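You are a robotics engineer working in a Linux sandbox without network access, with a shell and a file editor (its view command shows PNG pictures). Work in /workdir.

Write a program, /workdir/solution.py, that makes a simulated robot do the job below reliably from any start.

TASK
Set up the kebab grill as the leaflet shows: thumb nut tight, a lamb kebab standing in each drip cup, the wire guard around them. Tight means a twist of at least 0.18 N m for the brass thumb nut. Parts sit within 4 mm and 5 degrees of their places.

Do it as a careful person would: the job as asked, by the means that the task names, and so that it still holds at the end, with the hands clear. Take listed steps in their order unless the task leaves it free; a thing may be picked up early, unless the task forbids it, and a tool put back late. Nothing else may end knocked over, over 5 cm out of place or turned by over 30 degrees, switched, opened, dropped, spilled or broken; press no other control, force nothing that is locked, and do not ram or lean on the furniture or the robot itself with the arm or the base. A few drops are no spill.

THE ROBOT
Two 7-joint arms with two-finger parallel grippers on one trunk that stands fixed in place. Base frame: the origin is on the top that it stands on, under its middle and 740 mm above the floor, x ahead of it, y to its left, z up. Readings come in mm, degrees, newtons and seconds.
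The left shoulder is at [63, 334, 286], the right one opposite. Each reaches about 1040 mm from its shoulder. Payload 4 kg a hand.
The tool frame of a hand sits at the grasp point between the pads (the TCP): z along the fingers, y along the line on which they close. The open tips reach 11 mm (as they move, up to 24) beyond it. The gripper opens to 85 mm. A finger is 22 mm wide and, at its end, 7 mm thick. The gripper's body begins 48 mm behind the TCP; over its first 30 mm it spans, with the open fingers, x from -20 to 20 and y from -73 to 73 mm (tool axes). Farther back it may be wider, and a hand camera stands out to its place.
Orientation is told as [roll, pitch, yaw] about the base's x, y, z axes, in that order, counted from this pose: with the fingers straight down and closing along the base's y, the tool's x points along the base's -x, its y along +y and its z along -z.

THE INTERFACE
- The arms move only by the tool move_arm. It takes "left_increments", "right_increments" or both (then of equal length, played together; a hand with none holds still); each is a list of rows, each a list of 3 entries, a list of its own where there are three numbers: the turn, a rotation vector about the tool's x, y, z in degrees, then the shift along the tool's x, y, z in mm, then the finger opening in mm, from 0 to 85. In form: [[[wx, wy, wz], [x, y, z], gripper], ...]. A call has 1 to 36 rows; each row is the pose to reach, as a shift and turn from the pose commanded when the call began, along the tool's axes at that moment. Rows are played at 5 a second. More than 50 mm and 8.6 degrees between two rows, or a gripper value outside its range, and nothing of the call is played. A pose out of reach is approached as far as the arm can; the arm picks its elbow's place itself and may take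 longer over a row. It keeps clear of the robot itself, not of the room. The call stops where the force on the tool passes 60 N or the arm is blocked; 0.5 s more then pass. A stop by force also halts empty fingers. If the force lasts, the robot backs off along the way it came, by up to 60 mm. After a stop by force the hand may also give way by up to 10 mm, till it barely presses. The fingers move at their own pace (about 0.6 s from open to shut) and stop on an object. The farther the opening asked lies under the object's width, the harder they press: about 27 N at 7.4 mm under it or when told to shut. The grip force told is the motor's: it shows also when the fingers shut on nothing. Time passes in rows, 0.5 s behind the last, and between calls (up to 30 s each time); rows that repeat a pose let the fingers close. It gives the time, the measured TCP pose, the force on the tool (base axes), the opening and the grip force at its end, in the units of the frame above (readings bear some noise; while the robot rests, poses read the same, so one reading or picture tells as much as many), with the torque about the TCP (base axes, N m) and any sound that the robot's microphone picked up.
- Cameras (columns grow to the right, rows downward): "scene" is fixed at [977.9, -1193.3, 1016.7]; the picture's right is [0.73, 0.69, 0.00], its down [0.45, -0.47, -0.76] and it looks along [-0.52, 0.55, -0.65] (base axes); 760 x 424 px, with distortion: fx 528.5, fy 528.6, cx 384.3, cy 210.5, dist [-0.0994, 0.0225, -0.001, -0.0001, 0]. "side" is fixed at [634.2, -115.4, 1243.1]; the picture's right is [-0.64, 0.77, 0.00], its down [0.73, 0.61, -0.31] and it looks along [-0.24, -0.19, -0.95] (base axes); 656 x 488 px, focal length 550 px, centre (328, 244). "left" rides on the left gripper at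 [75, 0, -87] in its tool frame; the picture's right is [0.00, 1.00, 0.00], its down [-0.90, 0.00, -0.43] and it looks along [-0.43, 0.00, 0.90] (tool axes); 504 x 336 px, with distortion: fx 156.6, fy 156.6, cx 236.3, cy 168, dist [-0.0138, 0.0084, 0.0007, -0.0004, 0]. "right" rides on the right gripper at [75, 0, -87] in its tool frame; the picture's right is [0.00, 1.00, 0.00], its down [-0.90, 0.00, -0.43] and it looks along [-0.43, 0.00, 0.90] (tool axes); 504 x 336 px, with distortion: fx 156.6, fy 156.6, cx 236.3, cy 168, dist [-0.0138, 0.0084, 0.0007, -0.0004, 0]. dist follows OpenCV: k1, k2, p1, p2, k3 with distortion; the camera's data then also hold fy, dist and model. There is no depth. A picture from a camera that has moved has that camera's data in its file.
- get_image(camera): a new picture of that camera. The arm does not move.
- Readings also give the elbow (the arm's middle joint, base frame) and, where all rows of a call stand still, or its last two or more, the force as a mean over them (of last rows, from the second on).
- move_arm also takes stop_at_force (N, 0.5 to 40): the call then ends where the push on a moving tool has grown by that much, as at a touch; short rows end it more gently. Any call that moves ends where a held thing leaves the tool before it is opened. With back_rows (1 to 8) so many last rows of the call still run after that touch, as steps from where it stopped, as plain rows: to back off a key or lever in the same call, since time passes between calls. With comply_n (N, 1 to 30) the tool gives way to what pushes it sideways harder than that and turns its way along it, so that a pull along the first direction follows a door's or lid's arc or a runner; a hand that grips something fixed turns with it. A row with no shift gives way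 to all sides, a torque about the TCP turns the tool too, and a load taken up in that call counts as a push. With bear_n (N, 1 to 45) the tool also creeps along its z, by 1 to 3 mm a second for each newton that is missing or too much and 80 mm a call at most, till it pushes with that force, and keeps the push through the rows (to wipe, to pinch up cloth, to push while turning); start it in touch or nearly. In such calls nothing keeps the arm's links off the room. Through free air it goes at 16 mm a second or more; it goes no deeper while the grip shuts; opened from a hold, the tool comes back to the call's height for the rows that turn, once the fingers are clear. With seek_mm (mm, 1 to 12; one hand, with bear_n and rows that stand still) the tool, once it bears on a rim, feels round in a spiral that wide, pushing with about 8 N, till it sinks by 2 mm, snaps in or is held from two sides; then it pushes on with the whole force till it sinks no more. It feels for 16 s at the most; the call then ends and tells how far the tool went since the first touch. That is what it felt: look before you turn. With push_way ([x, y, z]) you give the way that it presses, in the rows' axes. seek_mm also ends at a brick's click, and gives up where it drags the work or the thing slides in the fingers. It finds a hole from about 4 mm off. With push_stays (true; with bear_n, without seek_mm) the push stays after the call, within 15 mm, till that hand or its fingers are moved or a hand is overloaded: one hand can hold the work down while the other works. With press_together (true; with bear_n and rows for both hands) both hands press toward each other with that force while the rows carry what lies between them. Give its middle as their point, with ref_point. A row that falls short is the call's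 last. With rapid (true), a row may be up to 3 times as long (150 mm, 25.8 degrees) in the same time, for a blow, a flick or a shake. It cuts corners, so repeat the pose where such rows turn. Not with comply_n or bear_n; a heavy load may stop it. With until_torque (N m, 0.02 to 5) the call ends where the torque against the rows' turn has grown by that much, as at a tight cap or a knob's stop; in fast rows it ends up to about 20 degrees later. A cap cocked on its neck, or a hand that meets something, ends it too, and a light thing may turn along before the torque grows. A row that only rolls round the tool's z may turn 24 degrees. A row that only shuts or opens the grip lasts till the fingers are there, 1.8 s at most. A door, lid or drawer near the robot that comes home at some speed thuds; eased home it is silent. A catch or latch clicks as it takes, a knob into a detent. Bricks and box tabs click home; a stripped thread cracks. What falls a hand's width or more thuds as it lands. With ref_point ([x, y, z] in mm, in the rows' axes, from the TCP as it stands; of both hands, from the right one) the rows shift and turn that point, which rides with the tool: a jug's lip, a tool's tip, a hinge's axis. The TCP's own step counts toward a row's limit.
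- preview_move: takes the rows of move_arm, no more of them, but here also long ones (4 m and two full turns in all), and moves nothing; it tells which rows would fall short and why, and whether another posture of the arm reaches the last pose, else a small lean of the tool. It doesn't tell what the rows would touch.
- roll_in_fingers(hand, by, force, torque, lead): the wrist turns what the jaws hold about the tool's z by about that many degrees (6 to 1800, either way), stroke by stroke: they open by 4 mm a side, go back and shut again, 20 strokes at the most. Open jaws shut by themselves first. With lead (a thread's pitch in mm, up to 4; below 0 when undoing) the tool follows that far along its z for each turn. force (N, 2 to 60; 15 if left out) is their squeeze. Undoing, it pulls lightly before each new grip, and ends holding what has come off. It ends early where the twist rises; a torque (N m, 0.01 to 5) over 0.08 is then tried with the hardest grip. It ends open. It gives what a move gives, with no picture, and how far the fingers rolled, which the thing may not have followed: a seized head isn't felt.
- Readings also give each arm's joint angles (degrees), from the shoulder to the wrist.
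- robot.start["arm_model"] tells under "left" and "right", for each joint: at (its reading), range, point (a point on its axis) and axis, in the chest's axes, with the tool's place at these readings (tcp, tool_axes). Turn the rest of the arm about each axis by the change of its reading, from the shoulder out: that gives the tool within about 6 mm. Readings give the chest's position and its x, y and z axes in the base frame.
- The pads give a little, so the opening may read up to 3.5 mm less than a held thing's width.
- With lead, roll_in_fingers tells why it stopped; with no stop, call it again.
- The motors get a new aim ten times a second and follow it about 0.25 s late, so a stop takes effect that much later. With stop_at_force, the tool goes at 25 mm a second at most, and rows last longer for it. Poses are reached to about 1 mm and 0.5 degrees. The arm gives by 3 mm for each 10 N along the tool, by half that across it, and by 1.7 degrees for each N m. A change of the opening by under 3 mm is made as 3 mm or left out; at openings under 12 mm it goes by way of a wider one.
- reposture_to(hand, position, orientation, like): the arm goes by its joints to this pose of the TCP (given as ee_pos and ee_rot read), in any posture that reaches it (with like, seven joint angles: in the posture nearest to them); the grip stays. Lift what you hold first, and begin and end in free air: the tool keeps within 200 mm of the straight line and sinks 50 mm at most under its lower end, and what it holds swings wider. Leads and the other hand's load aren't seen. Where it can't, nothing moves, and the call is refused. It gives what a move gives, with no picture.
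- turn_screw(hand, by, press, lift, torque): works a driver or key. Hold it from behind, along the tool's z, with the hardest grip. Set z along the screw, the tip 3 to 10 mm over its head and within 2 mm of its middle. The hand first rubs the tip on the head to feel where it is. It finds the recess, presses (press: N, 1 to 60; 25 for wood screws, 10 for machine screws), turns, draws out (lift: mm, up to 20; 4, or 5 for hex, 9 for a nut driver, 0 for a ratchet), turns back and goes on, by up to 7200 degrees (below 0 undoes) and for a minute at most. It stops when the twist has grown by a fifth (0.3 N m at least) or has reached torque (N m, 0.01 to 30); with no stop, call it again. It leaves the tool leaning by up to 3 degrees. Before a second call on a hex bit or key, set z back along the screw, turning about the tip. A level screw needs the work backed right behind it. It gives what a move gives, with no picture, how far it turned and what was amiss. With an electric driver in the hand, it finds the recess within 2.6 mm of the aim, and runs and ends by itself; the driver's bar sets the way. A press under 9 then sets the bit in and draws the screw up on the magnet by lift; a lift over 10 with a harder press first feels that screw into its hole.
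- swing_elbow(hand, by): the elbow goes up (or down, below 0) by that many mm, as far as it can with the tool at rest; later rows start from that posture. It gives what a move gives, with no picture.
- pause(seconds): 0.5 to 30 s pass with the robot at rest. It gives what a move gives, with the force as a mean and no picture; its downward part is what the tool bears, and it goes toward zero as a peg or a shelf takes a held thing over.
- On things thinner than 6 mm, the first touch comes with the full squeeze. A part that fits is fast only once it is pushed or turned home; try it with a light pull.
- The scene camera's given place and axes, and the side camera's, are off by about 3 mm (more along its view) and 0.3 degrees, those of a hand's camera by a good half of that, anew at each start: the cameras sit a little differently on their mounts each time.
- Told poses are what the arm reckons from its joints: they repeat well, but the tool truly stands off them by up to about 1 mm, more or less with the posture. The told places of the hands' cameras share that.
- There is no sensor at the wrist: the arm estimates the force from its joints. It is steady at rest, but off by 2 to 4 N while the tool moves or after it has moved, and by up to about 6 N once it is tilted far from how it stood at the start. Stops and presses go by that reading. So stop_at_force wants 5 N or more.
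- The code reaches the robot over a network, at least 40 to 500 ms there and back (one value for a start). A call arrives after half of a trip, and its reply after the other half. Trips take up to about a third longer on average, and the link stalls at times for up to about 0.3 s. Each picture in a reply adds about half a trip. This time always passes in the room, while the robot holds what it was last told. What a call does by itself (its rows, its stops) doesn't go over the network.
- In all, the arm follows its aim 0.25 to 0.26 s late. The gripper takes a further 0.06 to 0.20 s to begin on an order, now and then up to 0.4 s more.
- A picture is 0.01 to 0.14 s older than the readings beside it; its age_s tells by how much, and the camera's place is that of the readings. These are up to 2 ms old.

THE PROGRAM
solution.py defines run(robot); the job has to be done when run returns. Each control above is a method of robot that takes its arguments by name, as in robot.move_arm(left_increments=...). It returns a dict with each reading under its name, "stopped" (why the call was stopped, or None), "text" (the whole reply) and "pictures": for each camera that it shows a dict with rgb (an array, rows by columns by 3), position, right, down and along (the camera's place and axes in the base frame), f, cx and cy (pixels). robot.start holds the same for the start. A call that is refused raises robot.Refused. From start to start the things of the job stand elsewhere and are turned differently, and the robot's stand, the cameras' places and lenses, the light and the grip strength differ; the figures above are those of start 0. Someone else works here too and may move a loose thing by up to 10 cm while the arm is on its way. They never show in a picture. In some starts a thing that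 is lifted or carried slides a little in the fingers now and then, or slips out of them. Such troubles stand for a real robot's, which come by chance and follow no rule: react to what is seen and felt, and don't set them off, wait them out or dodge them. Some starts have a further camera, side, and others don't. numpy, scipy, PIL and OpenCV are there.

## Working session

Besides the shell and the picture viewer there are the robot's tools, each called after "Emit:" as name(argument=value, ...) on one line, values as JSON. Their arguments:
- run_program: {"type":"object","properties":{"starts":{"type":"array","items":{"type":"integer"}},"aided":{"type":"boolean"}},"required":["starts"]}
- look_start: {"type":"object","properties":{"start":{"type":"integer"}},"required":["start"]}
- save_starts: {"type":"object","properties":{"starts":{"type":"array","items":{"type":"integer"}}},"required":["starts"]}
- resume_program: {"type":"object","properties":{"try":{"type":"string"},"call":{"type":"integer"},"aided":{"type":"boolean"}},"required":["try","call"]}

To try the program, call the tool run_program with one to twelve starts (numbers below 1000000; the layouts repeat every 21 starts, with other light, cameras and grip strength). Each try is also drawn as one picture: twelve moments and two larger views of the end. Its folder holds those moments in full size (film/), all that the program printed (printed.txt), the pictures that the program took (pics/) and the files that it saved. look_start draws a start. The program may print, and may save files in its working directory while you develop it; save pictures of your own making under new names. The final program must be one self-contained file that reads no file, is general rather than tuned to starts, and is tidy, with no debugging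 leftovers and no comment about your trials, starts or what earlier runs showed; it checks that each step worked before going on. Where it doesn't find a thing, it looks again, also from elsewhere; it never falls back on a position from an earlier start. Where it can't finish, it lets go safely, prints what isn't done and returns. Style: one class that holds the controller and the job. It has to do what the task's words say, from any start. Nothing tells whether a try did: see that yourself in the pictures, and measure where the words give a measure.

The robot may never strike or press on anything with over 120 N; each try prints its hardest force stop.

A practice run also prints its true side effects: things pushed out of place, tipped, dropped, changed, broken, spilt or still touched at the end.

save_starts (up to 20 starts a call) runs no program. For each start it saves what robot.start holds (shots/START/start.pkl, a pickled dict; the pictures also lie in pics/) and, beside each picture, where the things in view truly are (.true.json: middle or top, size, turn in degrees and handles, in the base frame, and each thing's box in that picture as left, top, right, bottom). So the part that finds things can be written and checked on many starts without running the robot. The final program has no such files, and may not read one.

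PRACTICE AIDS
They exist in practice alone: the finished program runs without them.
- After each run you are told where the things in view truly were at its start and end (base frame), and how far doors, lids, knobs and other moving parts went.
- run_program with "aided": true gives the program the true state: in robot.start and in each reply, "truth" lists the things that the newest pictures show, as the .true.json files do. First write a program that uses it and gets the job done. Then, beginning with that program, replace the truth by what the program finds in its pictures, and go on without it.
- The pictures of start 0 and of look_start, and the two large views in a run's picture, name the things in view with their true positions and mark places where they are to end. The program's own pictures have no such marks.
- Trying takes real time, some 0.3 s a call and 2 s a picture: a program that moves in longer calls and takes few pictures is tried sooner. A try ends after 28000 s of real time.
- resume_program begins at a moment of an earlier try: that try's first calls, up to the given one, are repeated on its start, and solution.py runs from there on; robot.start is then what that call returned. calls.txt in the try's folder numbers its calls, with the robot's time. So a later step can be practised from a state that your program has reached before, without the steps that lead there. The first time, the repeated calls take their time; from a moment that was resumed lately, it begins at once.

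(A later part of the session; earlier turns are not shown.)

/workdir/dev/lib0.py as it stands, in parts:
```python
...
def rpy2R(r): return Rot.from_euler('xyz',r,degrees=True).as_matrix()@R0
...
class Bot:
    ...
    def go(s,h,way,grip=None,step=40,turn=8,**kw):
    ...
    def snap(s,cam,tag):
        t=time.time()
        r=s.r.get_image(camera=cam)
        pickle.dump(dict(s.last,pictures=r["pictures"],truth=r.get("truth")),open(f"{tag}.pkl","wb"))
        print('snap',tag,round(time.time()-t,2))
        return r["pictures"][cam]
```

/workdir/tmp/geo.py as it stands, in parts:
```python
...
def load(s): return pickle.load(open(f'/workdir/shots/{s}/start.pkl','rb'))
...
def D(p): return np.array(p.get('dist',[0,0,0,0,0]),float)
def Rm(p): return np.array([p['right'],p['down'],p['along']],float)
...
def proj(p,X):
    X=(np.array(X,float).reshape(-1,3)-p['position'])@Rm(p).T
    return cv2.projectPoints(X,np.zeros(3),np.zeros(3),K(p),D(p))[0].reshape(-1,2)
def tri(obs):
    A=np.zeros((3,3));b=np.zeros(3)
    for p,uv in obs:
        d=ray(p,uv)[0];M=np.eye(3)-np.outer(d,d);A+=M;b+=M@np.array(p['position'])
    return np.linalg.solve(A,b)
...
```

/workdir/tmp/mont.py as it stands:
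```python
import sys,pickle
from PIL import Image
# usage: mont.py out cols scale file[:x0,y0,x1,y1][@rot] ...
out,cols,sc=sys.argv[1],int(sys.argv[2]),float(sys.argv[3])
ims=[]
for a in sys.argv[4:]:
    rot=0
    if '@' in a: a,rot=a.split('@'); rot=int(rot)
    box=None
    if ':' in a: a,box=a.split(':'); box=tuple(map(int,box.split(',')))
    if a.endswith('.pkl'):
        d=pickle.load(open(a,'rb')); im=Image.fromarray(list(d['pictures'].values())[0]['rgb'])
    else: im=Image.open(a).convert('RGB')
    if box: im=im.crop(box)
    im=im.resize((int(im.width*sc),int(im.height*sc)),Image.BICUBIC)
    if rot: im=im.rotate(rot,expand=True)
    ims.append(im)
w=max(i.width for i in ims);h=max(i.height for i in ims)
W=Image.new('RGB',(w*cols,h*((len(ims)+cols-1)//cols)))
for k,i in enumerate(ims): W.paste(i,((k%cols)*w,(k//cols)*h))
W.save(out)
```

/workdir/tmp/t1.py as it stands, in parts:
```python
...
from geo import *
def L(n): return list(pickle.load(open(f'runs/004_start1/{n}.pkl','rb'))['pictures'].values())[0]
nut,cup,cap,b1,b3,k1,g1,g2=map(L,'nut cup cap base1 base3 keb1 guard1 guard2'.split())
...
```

View /workdir/tmp/a.png

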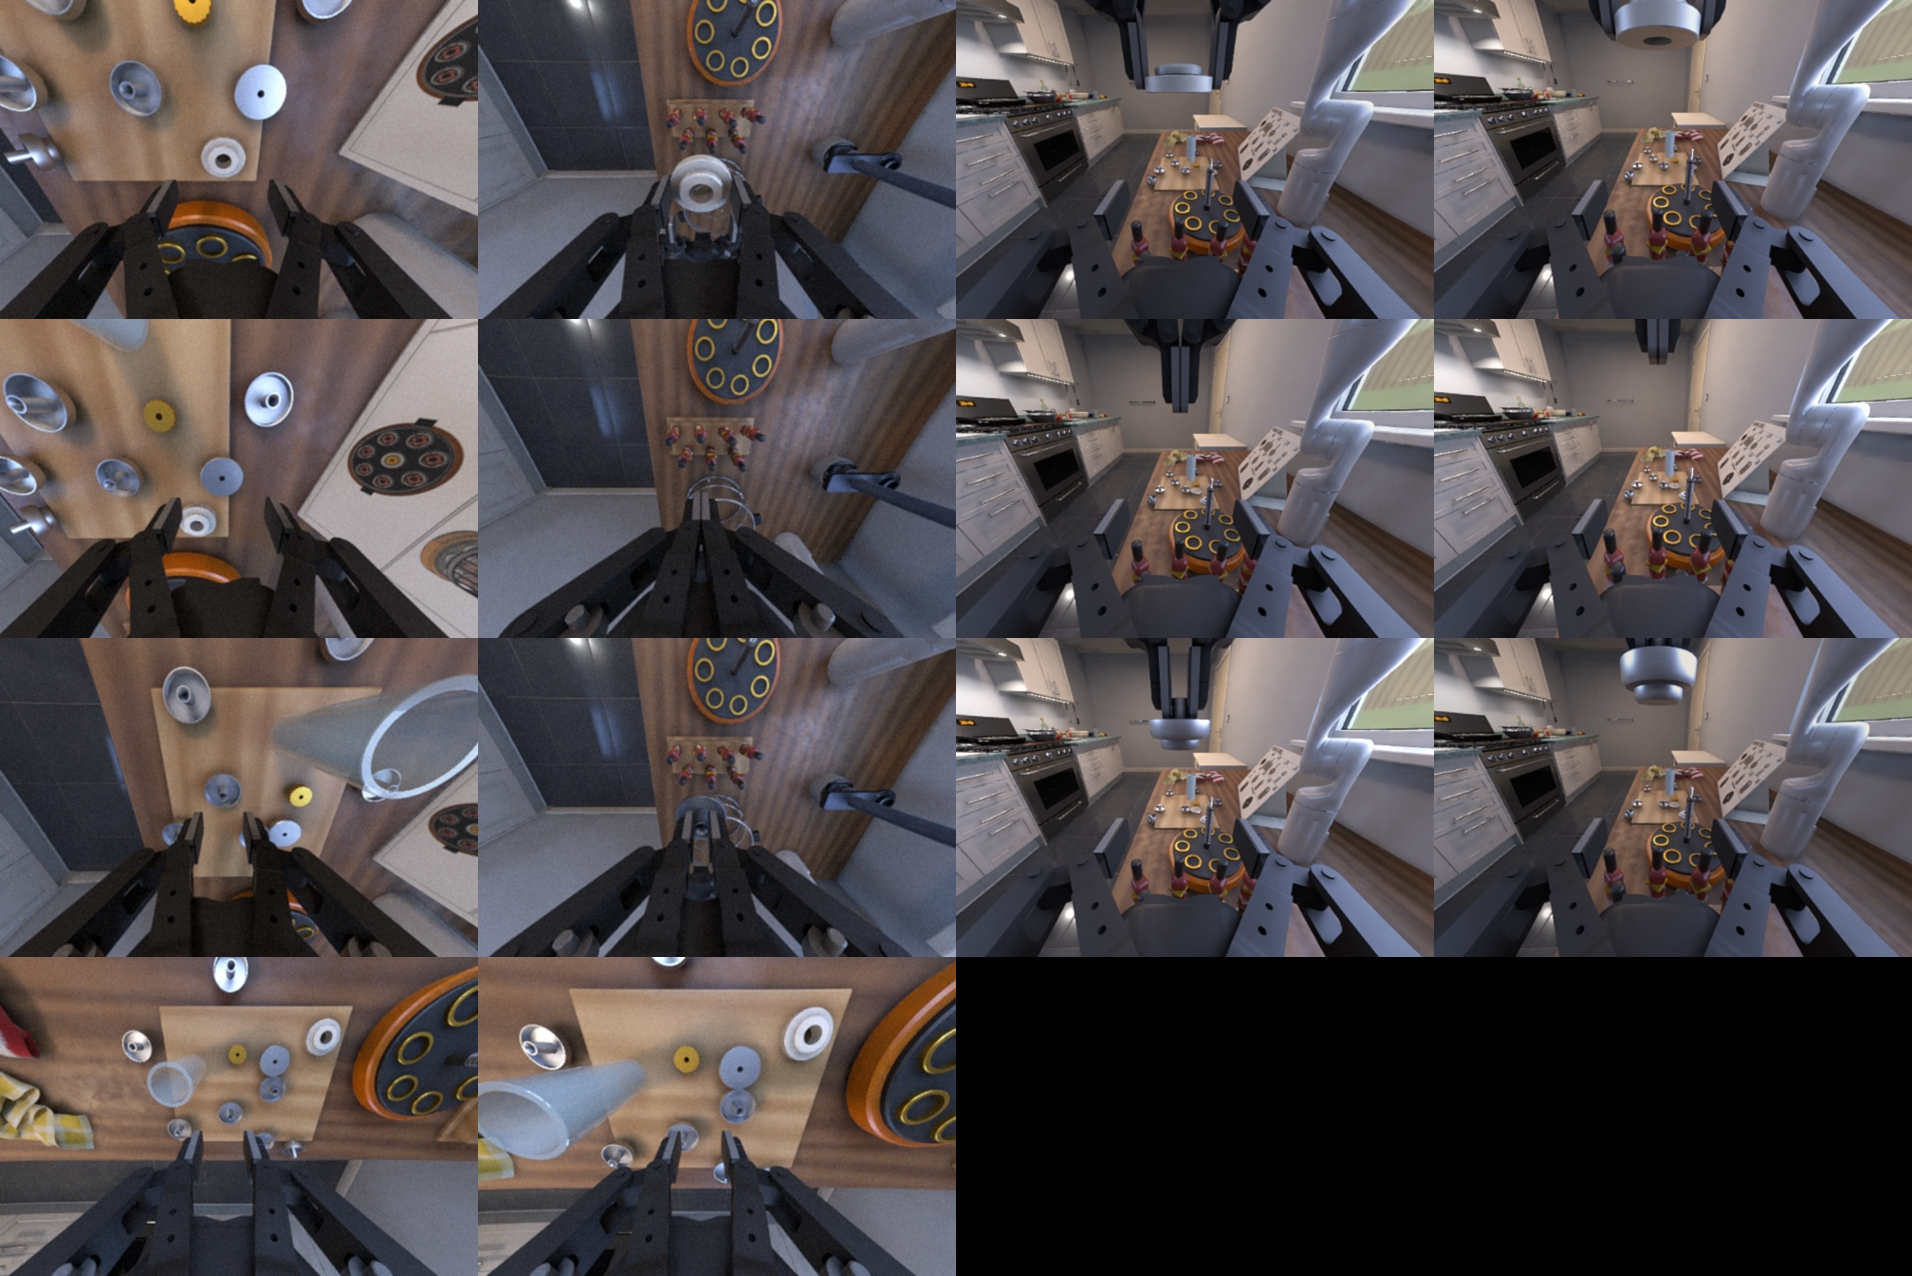

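```bash
cd /workdir; cat >> tmp/geo.py <<'E'
def pk(path): 
    d=pickle.load(open(path,'rb')); p=list(d['pictures'].values())[0]; p['reply']=d; return p
def rect(p,o,u,v,ur,vr,sc=8,grid=10,gamma=1.0):
    """view of the plane o+a*u+b*v; a to the right, b up"""
    o,u,v=map(lambda x:np.array(x,float),(o,u,v))
    a=np.arange(ur[0],ur[1],1/sc);b=np.arange(vr[1],vr[0],-1/sc)
    A,B=np.meshgrid(a,b)
    X=o+A[...,None]*u+B[...,None]*v
    Xc=(X.reshape(-1,3)-p['position'])@Rm(p).T
    x,y=Xc[:,0]/Xc[:,2],Xc[:,1]/Xc[:,2]; k1,k2,p1,p2,k3=D(p); r2=x*x+y*y; f=1+k1*r2+k2*r2*r2
    uv=np.c_[(x*f+2*p1*x*y+p2*(r2+2*x*x))*p['f']+p['cx'],(y*f+p1*(r2+2*y*y)+2*p2*x*y)*p.get('fy',p['f'])+p['cy']].reshape(*A.shape,2).astype(np.float32)
    im=cv2.remap(p['rgb'],uv[...,0],uv[...,1],cv2.INTER_CUBIC)
    im=(255*(im/255.)**gamma).astype(np.uint8)
    if grid:
        ov=im.copy()
        for g in range(int(np.ceil(ur[0]/grid))*grid,int(ur[1]),grid):
            c=int((g-ur[0])*sc); cv2.line(ov,(c,0),(c,im.shape[0]),(0,255,0),1); cv2.putText(im,str(g),(c+2,12),0,.4,(255,255,0));cv2.putText(ov,str(g),(c+2,12),0,.4,(255,255,0))
        for g in range(int(np.ceil(vr[0]/grid))*grid,int(vr[1]),grid):
            c=int((vr[1]-g)*sc); cv2.line(ov,(0,c),(im.shape[1],c),(0,255,0),1); cv2.putText(im,str(g),(2,c-2),0,.4,(255,255,0));cv2.putText(ov,str(g),(2,c-2),0,.4,(255,255,0))
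        im=(im*.7+ov*.3).astype(np.uint8)
    return im
def save(name,ims,cols=None):
    from PIL import Image
    if not isinstance(ims,list): ims=[ims]
    cols=cols or len(ims)
    w=max(i.shape[1] for i in ims);h=max(i.shape[0] for i in ims)
    W=np.zeros((h*((len(ims)+cols-1)//cols),w*cols,3),np.uint8)
    for k,i in enumerate(ims):
        if i.ndim==2: i=np.dstack([i]*3)
        W[(k//cols)*h:(k//cols)*h+i.shape[0],(k%cols)*w:(k%cols)*w+i.shape[1]]=i
    Image.fromarray(W).save(name)
E
python3 -c "
import sys; sys.path.insert(0,'tmp')
from geo import *
R='runs/005_start13/'
ims=[]
for n in ['ring_side','ring_below','cap_side','cup_side','cup_below']:
    p=pk(R+n+'.pkl'); o=p['reply']['right_ee_pos']; print(n,p['position']-o)
    ims.append(rect(p,o,[1,0,0],[0,0,1],(-40,40),(-60,20),7,5,.8))
p=pk(R+'ring_held.pkl'); o=np.array(p['reply']['right_ee_pos'])
ims.append(rect(p,o-[0,0,6.4],[1,0,0],[0,1,0],(-40,40),(-40,40),7,5,.8))
save('tmp/a.png',ims,3)
"
```

```text
ring_side [ -1.6 128.3 -20.9]
ring_below [ -0.8 117.6 -51. ]
cap_side [ -0.5 127.  -20.5]
cup_side [ -0.4 126.6 -29.3]
cup_below [ -0.4 116.  -60. ]
```

View /workdir/tmp/a.png

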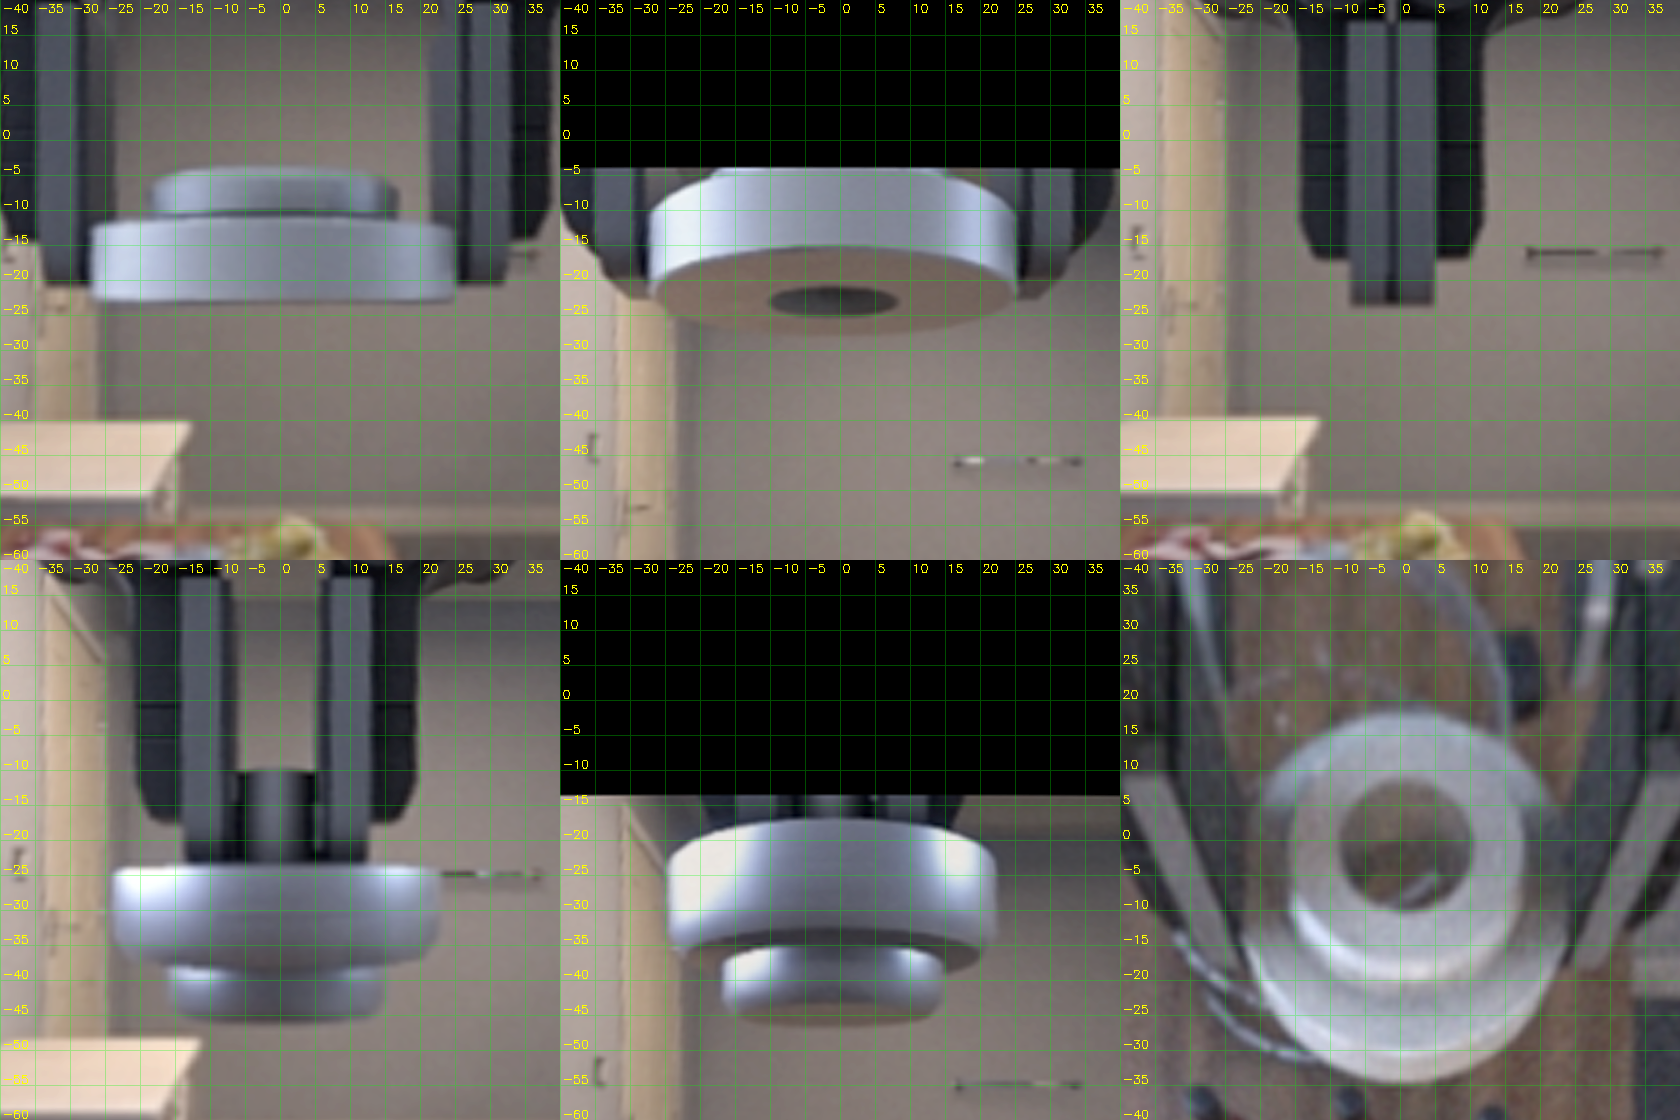

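```bash
cd /workdir; python3 -c "
import sys; sys.path.insert(0,'tmp')
from geo import *
R='runs/005_start13/'
a,b=pk(R+'nut1.pkl'),pk(R+'nut2.pkl')
print(tri([(a,(238/.95,(1055-957)/.95)),(b,((686-478)/.95,(1059-957)/.95))]))
"
sed -i 's/^        for h in(.left.,.right.):\n            print(tag/XX/' dev/lib0.py
cat > solution.py <<'E'
import sys, os
def run(robot):
    sys.path.insert(0,'/workdir/dev')
    from lib0 import Bot, rpy2R, Rot, np
    b=Bot(robot)
    def ori(yaw,tilt):
        return rpy2R([0,0,yaw])@Rot.from_euler('y',-tilt,degrees=True).as_matrix()
    def cam(h,c,yaw,tilt,tag,via=None):
        R=ori(yaw,tilt); p=np.array(c)-R@[75,0,-87]
        b.go(h,(via or [])+[(p,R)])
        b.snap(h,tag)
    b.go('left',[([420,100,350],[0,0,45]),([420,100,330],ori(90,-30)),([420,0,300],ori(90,-90))])
    b.go('right',[([450,-520,300],[0,0,90])])
    def show(xy,z,op,tag,zs=375,put=True,yaw=90):
        b.go('right',[([*xy,300],[0,0,yaw]),([*xy,z+60],None)],grip=op)
        b.snap('right',tag+'_pre')
        if tag=='cap':
            xy=[t['centre'][:2] for t in robot.get_image(camera='scene')['truth'] if t['name']=='tube cap'][0]
            b.go('right',[([*xy,z+60],None)])
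        b.go('right',[([*xy,z],None)],step=15)
        b.go('right',[([*xy,z],None)]*5,grip=0)
        b.go('right',[([*xy,330],None),([420,-300,zs],[0,0,90]),([420,-110,zs],None)])
        b.snap('right',tag+'_held')
        b.go('left',[([420,-70,280],None)])
        b.snap('left',tag+'_side')
        b.go('left',[([420,-90,255],None)])
        b.snap('left',tag+'_below')
        b.go('left',[([420,0,300],None)])
        b.go('right',[([420,-300,zs],None),([*xy,330],[0,0,yaw]),([*xy,z+20],None)])
        b.go('right',[([*xy,z],None)],step=10)
        b.go('right',[([*xy,z],None)]*4,grip=op)
        b.go('right',[([*xy,300],None)])
    show((337,-615),35,50,'nut',yaw=45)
    show((279,-550),33.5,70,'cap',yaw=0)
    # kebab with the right hand
    b.go('right',[([420,-300,330],[0,0,90]),([483,-129,300],None)],grip=40)
    b.snap('right','keb_pre')
    b.go('right',[([483,-129,189],None)],step=15)
    b.go('right',[([483,-129,189],None)]*5,grip=0)
    b.go('right',[([483,-129,260],None)],step=10)
    b.go('right',[([483,-129,400],None),([420,-200,420],None)])
    b.snap('right','keb_held')
    b.go('left',[([420,-100,290],None)])
    b.snap('left','keb_side')
    b.go('right',[([420,-140,490],None)])
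    b.go('left',[([420,-100,280],None)])
    b.snap('left','keb_tip')
    b.go('left',[([420,50,300],None)])
    b.go('right',[([420,-200,360],[0,0,180])])
    b.snap('left','grip_a')
    b.go('right',[([420,-200,420],[0,0,90])])
    b.snap('left','grip_b')
    b.go('right',[([420,-350,420],[0,0,90])])
    b.go('left',[([420,50,400],ori(90,-45)),([400,100,400],ori(90,0)),([400,150,350],ori(180,0))])
    b.snap('left','guard_a')
    b.go('left',[([300,200,280],ori(180,0))])
    b.snap('left','guard_b')
    b.go('left',[([460,200,280],ori(180,25))])
    b.snap('left','guard_c')
    b.go('left',[([460,200,380],ori(180,0))])
E
```

```text
[ 337.84198531 -618.08912219   29.68109667]
```

Emit:
run_program(starts=[13], aided=true)

```text
start 13: the program ran to its end; ended at 100 s after 65 calls; force stops 0; side effects: kebab0 is still touched; picture: runs/006_start13/film.png
truly, at the start (base frame, mm): orange grill base middle [345.0, -300.0, 102.0], turned 90.0 degrees; ceramic ring middle [315.0, -479.0, 19.0], turned 90.0 degrees; glass tube middle [362.0, -693.0, 75.0], turned -137.0 degrees; tube cap middle [279.0, -550.0, 17.0], turned 163.0 degrees; drip cup middle [233.0, -630.0, 17.0], turned 138.0 degrees; lamb kebab middle [483.0, -129.0, 100.0], turned 90.0 degrees; drip cup middle [443.0, -627.0, 27.0], turned -139.0 degrees; lamb kebab middle [423.0, -132.0, 100.0], turned 140.0 degrees; drip cup middle [509.0, -557.0, 27.0], turned -88.0 degrees; lamb kebab middle [363.0, -129.0, 100.0], turned -170.0 degrees; drip cup middle [533.0, -486.0, 22.0], turned -129.0 degrees; lamb kebab middle [307.0, -133.0, 100.0], turned -120.0 degrees; drip cup middle [477.0, -728.0, 27.0], turned 1.0 degrees; lamb kebab middle [457.0, -81.0, 100.0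], turned -70.0 degrees; drip cup middle [327.0, -781.0, 17.0], turned 70.0 degrees; lamb kebab middle [397.0, -77.0, 100.0], turned -20.0 degrees
truly, at the end (base frame, mm): orange grill base middle [345.0, -300.0, 102.0], turned 90.0 degrees; ceramic ring middle [315.0, -479.0, 19.0], turned 90.0 degrees; glass tube middle [362.0, -693.0, 75.0], turned -137.0 degrees; tube cap middle [279.0, -550.0, 17.0], turned 167.0 degrees; drip cup middle [233.0, -630.0, 17.0], turned 138.0 degrees; lamb kebab middle [420.0, -351.0, 331.0], turned 90.0 degrees; drip cup middle [443.0, -627.0, 27.0], turned -139.0 degrees; lamb kebab middle [423.0, -132.0, 100.0], turned 140.0 degrees; drip cup middle [509.0, -557.0, 27.0], turned -88.0 degrees; lamb kebab middle [363.0, -129.0, 100.0], turned -170.0 degrees; drip cup middle [533.0, -486.0, 22.0], turned -129.0 degrees; lamb kebab middle [307.0, -133.0, 100.0], turned -120.0 degrees; drip cup middle [477.0, -728.0, 27.0], turned 1.0 degrees; lamb kebab middle [457.0, -81.0, 100.0], turned -70.0 degrees; drip cup middle [327.0, -781.0, 17.0], turned 70.0 degrees; lamb kebab middle [397.0, -77.0, 100.0], turned -20.0 degrees
.8, 49.2, 300.0] [-113.3, 89.8, -23.6] F [0.5, 8.1, -0.4] T [-0.48, -0.14, 0.02] op 85.1 0.1 q [-6.3, 41.3, -2.1, 123.0, -84.8, 90.1, 164.5]
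 right [420.7, -200.5, 359.8] [0.1, 0.1, -179.8] F [-1.1, 0.2, 1.3] T [0.04, -0.1, 0.03] op 12.9 27.9 q [19.3, 9.6, -0.5, 86.1, 0.3, 84.2, -19.6]
   t 84.3 stopped None []
snap grip_a 1.51
move right 12 real 3.01
 left [419.8, 49.2, 299.9] [-115.1, 89.8, -25.4] F [0.5, 8.2, -0.5] T [-0.49, -0.14, 0.02] op 85.1 0.0 q [-6.2, 41.4, -2.1, 123.0, -84.8, 90.1, 164.5]
 right [420.2, -200.0, 420.2] [0.0, -0.1, 89.8] F [-0.4, -0.9, -0.7] T [0.22, -0.06, -0.13] op 12.9 27.7 q [26.4, 9.4, 8.6, 75.4, -1.5, 95.3, -108.3]
   t 87.4 stopped None []
snap grip_b 1.01
move right 4 real 1.73
 left [419.8, 49.0, 300.0] [-114.1, 89.8, -24.5] F [0.5, 8.2, -0.4] T [-0.47, -0.13, 0.02] op 85.1 0.1 q [-6.2, 41.3, -2.1, 123.0, -84.9, 90.1, 164.5]
 right [419.0, -350.4, 419.9] [0.1, 0.2, 89.9] F [-0.1, 0.3, -0.3] T [0.04, 0.03, -0.12] op 12.9 28.2 q [11.4, 6.1, 17.0, 79.5, -1.6, 94.7, -84.7]
   t 89.0 stopped None []
move left 20 real 4.55
move left 4 real 2.14
 left [400.4, 149.8, 349.8] [0.1, -0.2, 180.0] F [-1.4, -0.9, 0.4] T [0.04, -0.18, 0.13] op 85.1 0.0 q [37.3, 10.0, 12.0, 87.7, -2.3, 82.7, -25.2]
 right [419.9, -350.0, 420.3] [0.1, 0.2, 89.9] F [-0.5, -0.4, 0.3] T [0.18, -0.04, -0.09] op 12.9 27.7 q [11.4, 6.3, 17.1, 79.2, -1.7, 94.8, -84.6]
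   t 95.1 stopped None []
snap guard_a 0.91
move left 4 real 1.61
 left [299.7, 201.1, 279.9] [-0.2, 0.1, 179.9] F [-0.9, -0.7, 0.7] T [0.04, -0.35, 0.0] op 85.1 0.0 q [38.2, -2.9, 9.5, 114.7, 0.8, 68.2, -28.9]
 right [419.9, -349.9, 420.2] [0.1, 0.2, 89.9] F [-0.5, -0.4, 0.0] T [0.18, -0.04, -0.09] op 12.9 28.0 q [11.4, 6.3, 17.0, 79.2, -1.6, 94.8, -84.6]
   t 96.7 stopped None []
snap guard_b 0.86
move left 5 real 1.54
 left [460.8, 199.8, 280.4] [0.0, -24.9, 179.7] F [-1.8, -1.0, 0.1] T [-0.14, -0.34, -0.06] op 85.1 0.1 q [23.7, 35.3, 18.7, 68.5, -13.3, 102.7, -5.6]
 right [420.0, -349.9, 420.3] [0.1, 0.2, 89.9] F [-0.6, -1.1, 0.3] T [0.26, -0.06, -0.08] op 12.9 27.6 q [11.4, 6.3, 17.0, 79.2, -1.7, 94.8, -84.6]
   t 98.4 stopped None []
snap guard_c 0.89
move left 4 real 1.39
 left [459.6, 199.4, 379.5] [0.1, -0.1, -179.8] F [-0.5, -1.1, 0.0] T [-0.02, -0.06, -0.08] op 85.1 0.1 q [32.1, 14.7, 19.7, 76.6, -5.1, 89.6, -13.2]
 right [419.9, -350.0, 420.2] [0.1, 0.2, 89.9] F [-0.8, -0.9, 0.3] T [0.23, -0.08, -0.07] op 12.9 28.2 q [11.4, 6.3, 17.1, 79.2, -1.7, 94.8, -84.6]
   t 100.0 stopped None []
```

```bash
cd /workdir; R=runs/006_start13; python3 tmp/mont.py tmp/b.png 3 1.2 $R/keb_{pre,held,side,tip}.pkl $R/grip_{a,b}.pkl $R/guard_{a,b,c}.pkl; python3 -c "
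import sys; sys.path.insert(0,'tmp')
from geo import *
R='runs/006_start13/'
ims=[]
for n in ['nut','cap']:
  for m in ['_side','_below']:
    p=pk(R+n+m+'.pkl'); o=p['reply']['right_ee_pos']; print(n,p['position']-o,p['reply']['right_opening'])
    ims.append(rect(p,o,[1,0,0],[0,0,1],(-35,35),(-45,10),8,5,.8))
  p=pk(R+n+'_held.pkl'); o=np.array(p['reply']['right_ee_pos'])
  ims.append(rect(p,o-[0,0,9.5 if n=='cap' else 13],[1,0,0],[0,1,0],(-35,35),(-30,30),8,5,.8))
save('tmp/a.png',ims,3)
"
```

```text
nut [ -1.2 126.2 -20.5] 28.9
nut [ -1.6 107.1 -45. ] 28.9
cap [ -1.1 127.4 -18.5] 49.6
cap [  0.4 107.8 -43.7] 49.6
```

View /workdir/tmp/a.png

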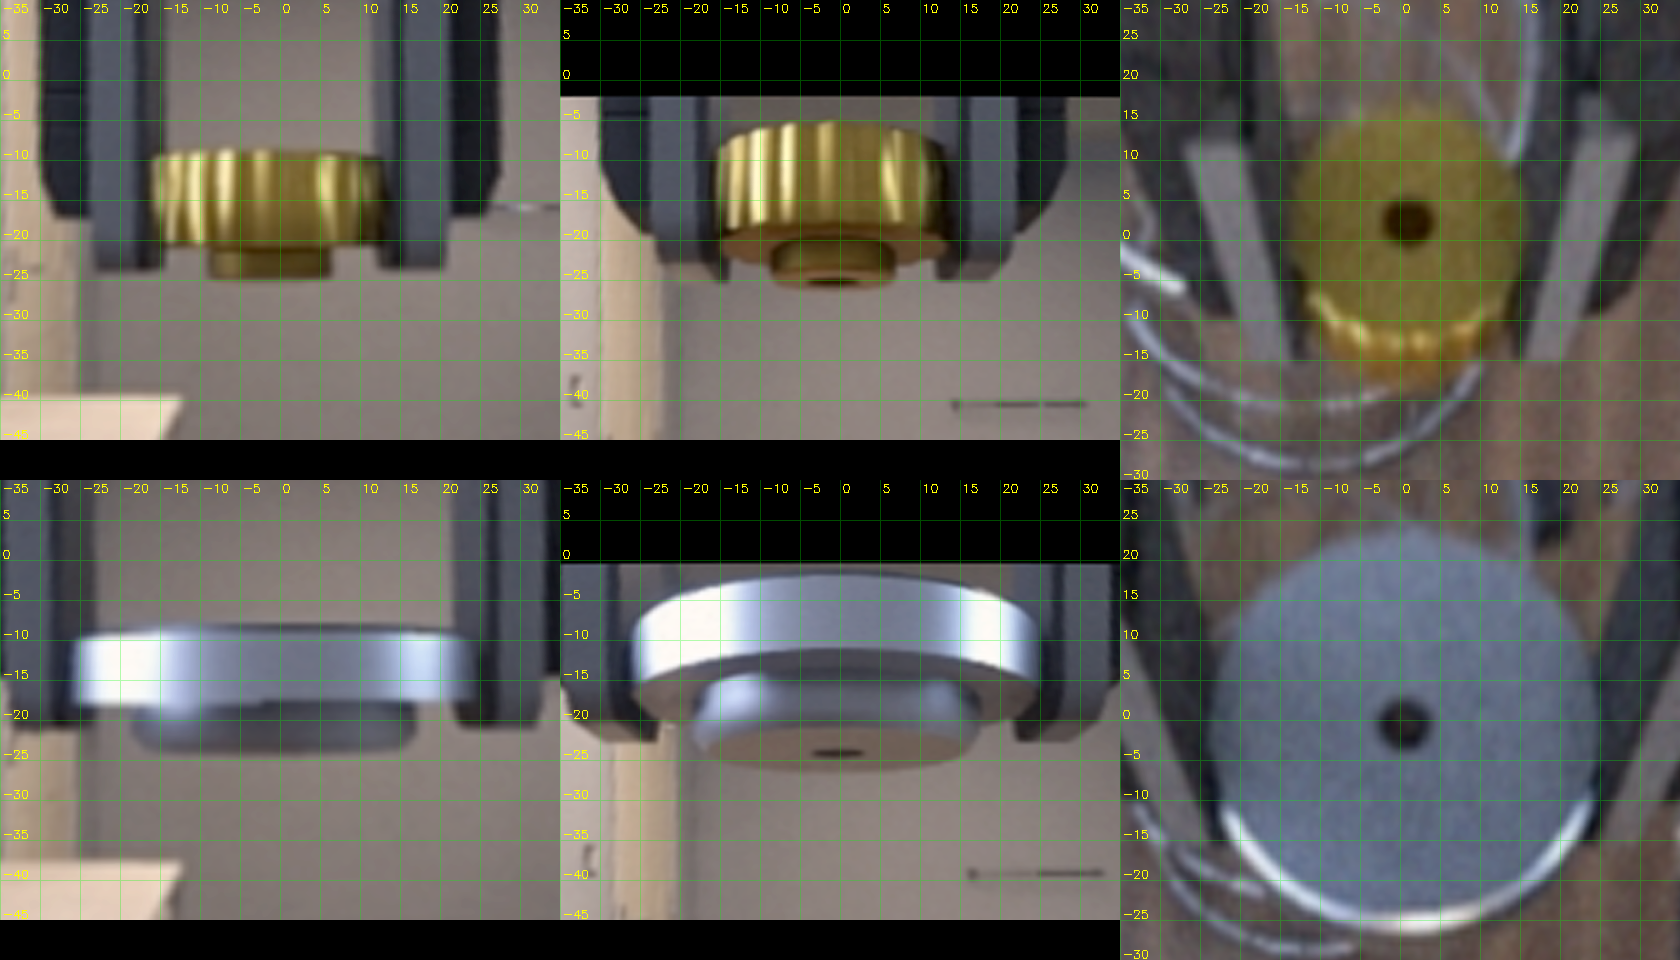

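View /workdir/tmp/b.png

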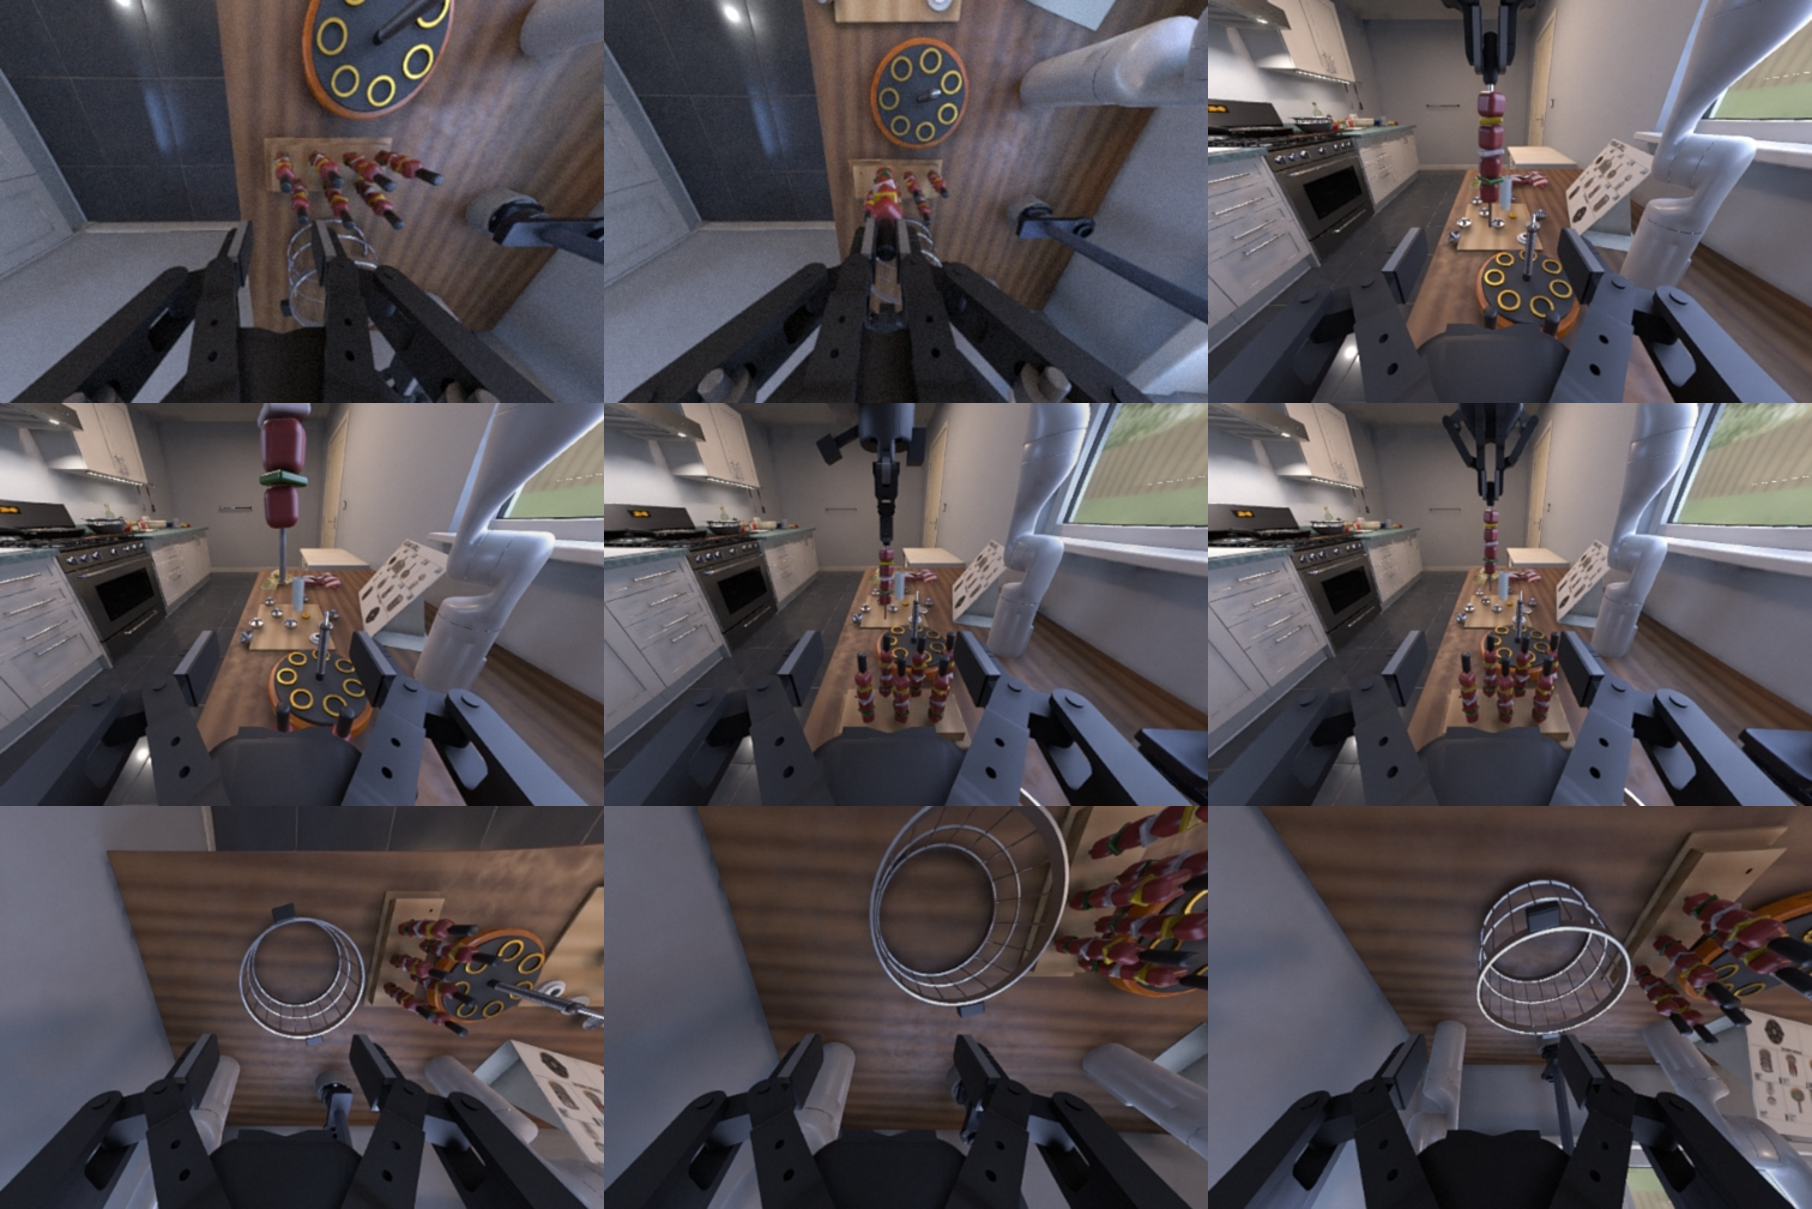

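```bash
cd /workdir; python3 -c "
import sys; sys.path.insert(0,'tmp')
from geo import *
R='runs/006_start13/'
ims=[]
p=pk(R+'keb_side.pkl'); o=p['reply']['right_ee_pos']
ims.append(rect(p,o,[1,0,0],[0,0,1],(-35,35),(-190,20),4.5,10,.7))
p=pk(R+'keb_tip.pkl'); o=p['reply']['right_ee_pos']
ims.append(rect(p,o,[1,0,0],[0,0,1],(-18,18),(-190,-85),9,5,.7))
p=pk(R+'grip_a.pkl'); o=p['reply']['right_ee_pos']
ims.append(rect(p,o,[1,0,0],[0,0,1],(-110,110),(-50,160),4.5,10,.6))
im=np.hstack([i[:944] for i in ims]); save('tmp/a.png',im)
"
```

```text
(no output)
```

View /workdir/tmp/a.png

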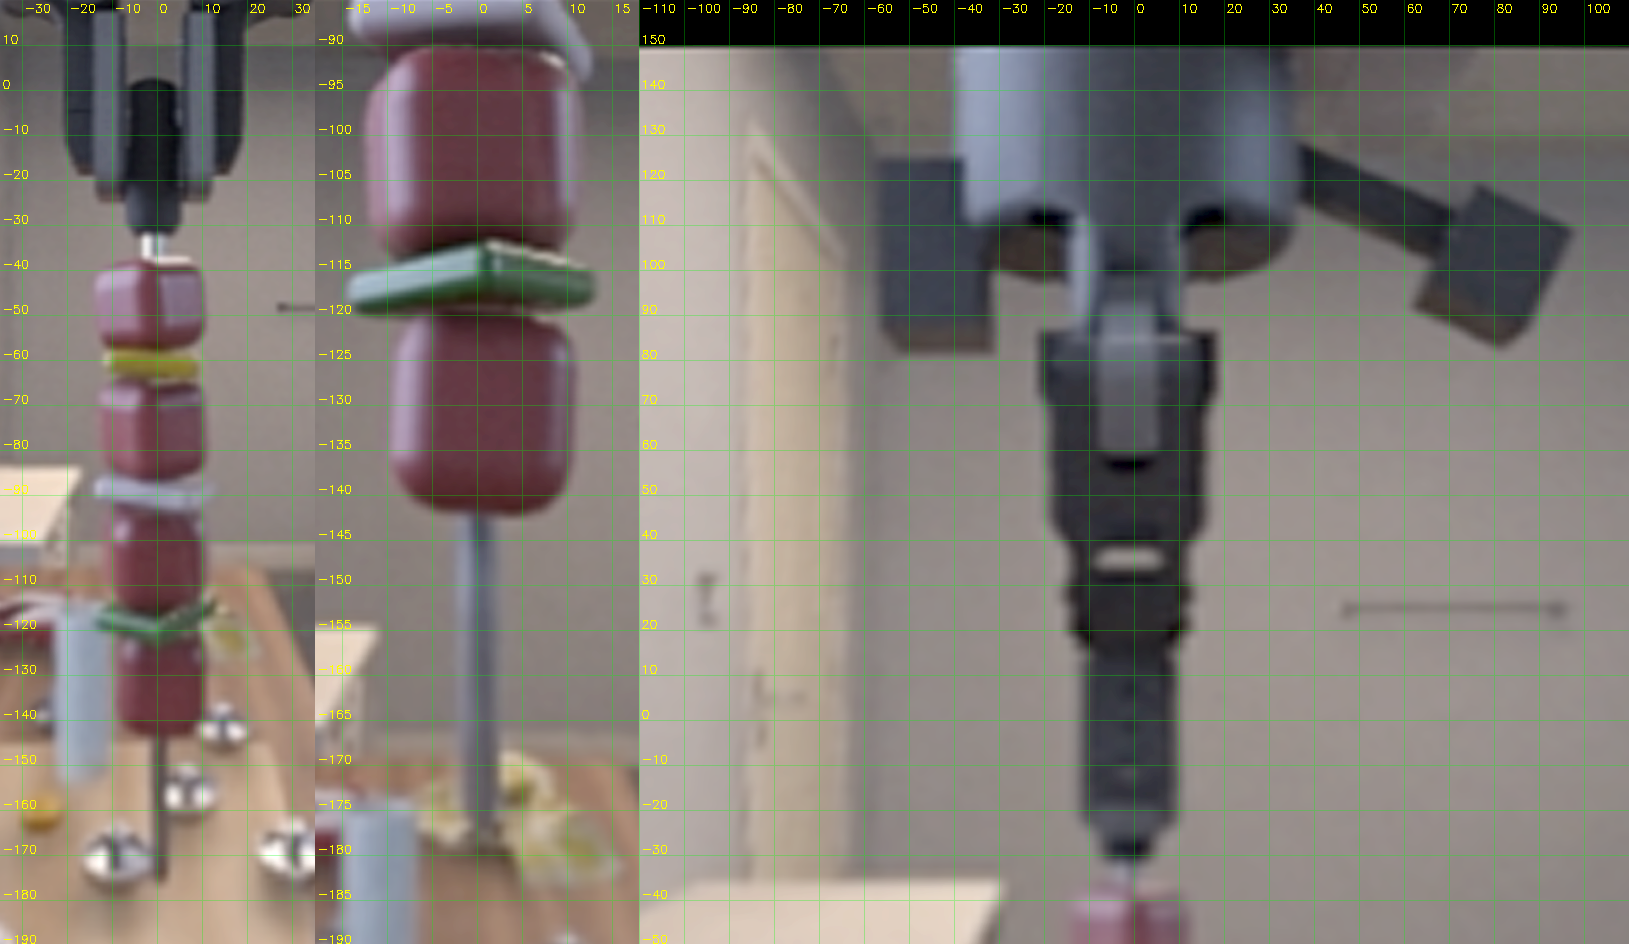

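```bash
cd /workdir; cat > solution.py <<'E'
import sys, os
def run(robot):
    sys.path.insert(0,'/workdir/dev')
    from lib0 import Bot, rpy2R, Rot, np
    b=Bot(robot)
    b.show=lambda: print({k:b.last[k] for k in b.last if 'pos' in k or 'joint an' in k or 'rot' in k or k=='stopped'})
    def ori(yaw,tilt):
        return rpy2R([0,0,yaw])@Rot.from_euler('y',-tilt,degrees=True).as_matrix()
    def cam(h,c,yaw,tilt,tag,via=None):
        R=ori(yaw,tilt); p=np.array(c)-R@[75,0,-87]
        b.go(h,(via or [])+[(p,R)])
        b.snap(h,tag)
    b.go('left',[([400,100,400],[0,0,0])])
    b.go('right',[([400,-550,330],[0,0,90])])
    cam('right',[295,-360,330],90,0,'b_top')
    cam('right',[295,-400,250],90,30,'b_obl')
    cam('right',[330,-500,300],90,0,'b_far',via=[([320,-400,260],None)])
    b.go('right',[([330,-500,260],[0,0,135]),([330,-500,260],[0,0,200]),([330,-500,260],[0,0,270])]) 
    cam('right',[295,-480,240],270,-70,'b_side0')
    cam('right',[295,-410,215],270,-80,'b_side')
    b.go('right',[([295,-420,170],None)])
    b.go('right',[([330,-520,260],ori(270,-30)),([330,-600,260],ori(180,0))])
    # leaflet, last panels
    cam('right',[120,-570,130],174,20,'l_a',via=[([200,-600,260],ori(174,0))]) if 0 else None
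    cam('right',[130,-590,190],174,0,'l_a',via=[([200,-600,260],ori(174,0))])
    cam('right',[130,-600,160],174,0,'l_b')
    b.go('right',[([200,-600,260],None)])
    b.go('left',[([400,150,400],[0,0,90]),([400,150,400],[0,0,180])])
    b.snap('left','g_a')
    cam('left',[320,200,330],180,0,'g_top')
    cam('left',[450,180,250],180,20,'g_obl')
    b.go('left',[([420,180,300],ori(180,0)),([380,190,300],ori(270,0))])
    cam('left',[290,350,230],270,20,'g_obl2')
    b.go('left',[([380,190,380],ori(270,0))])
E
```

```text
(no output)
```

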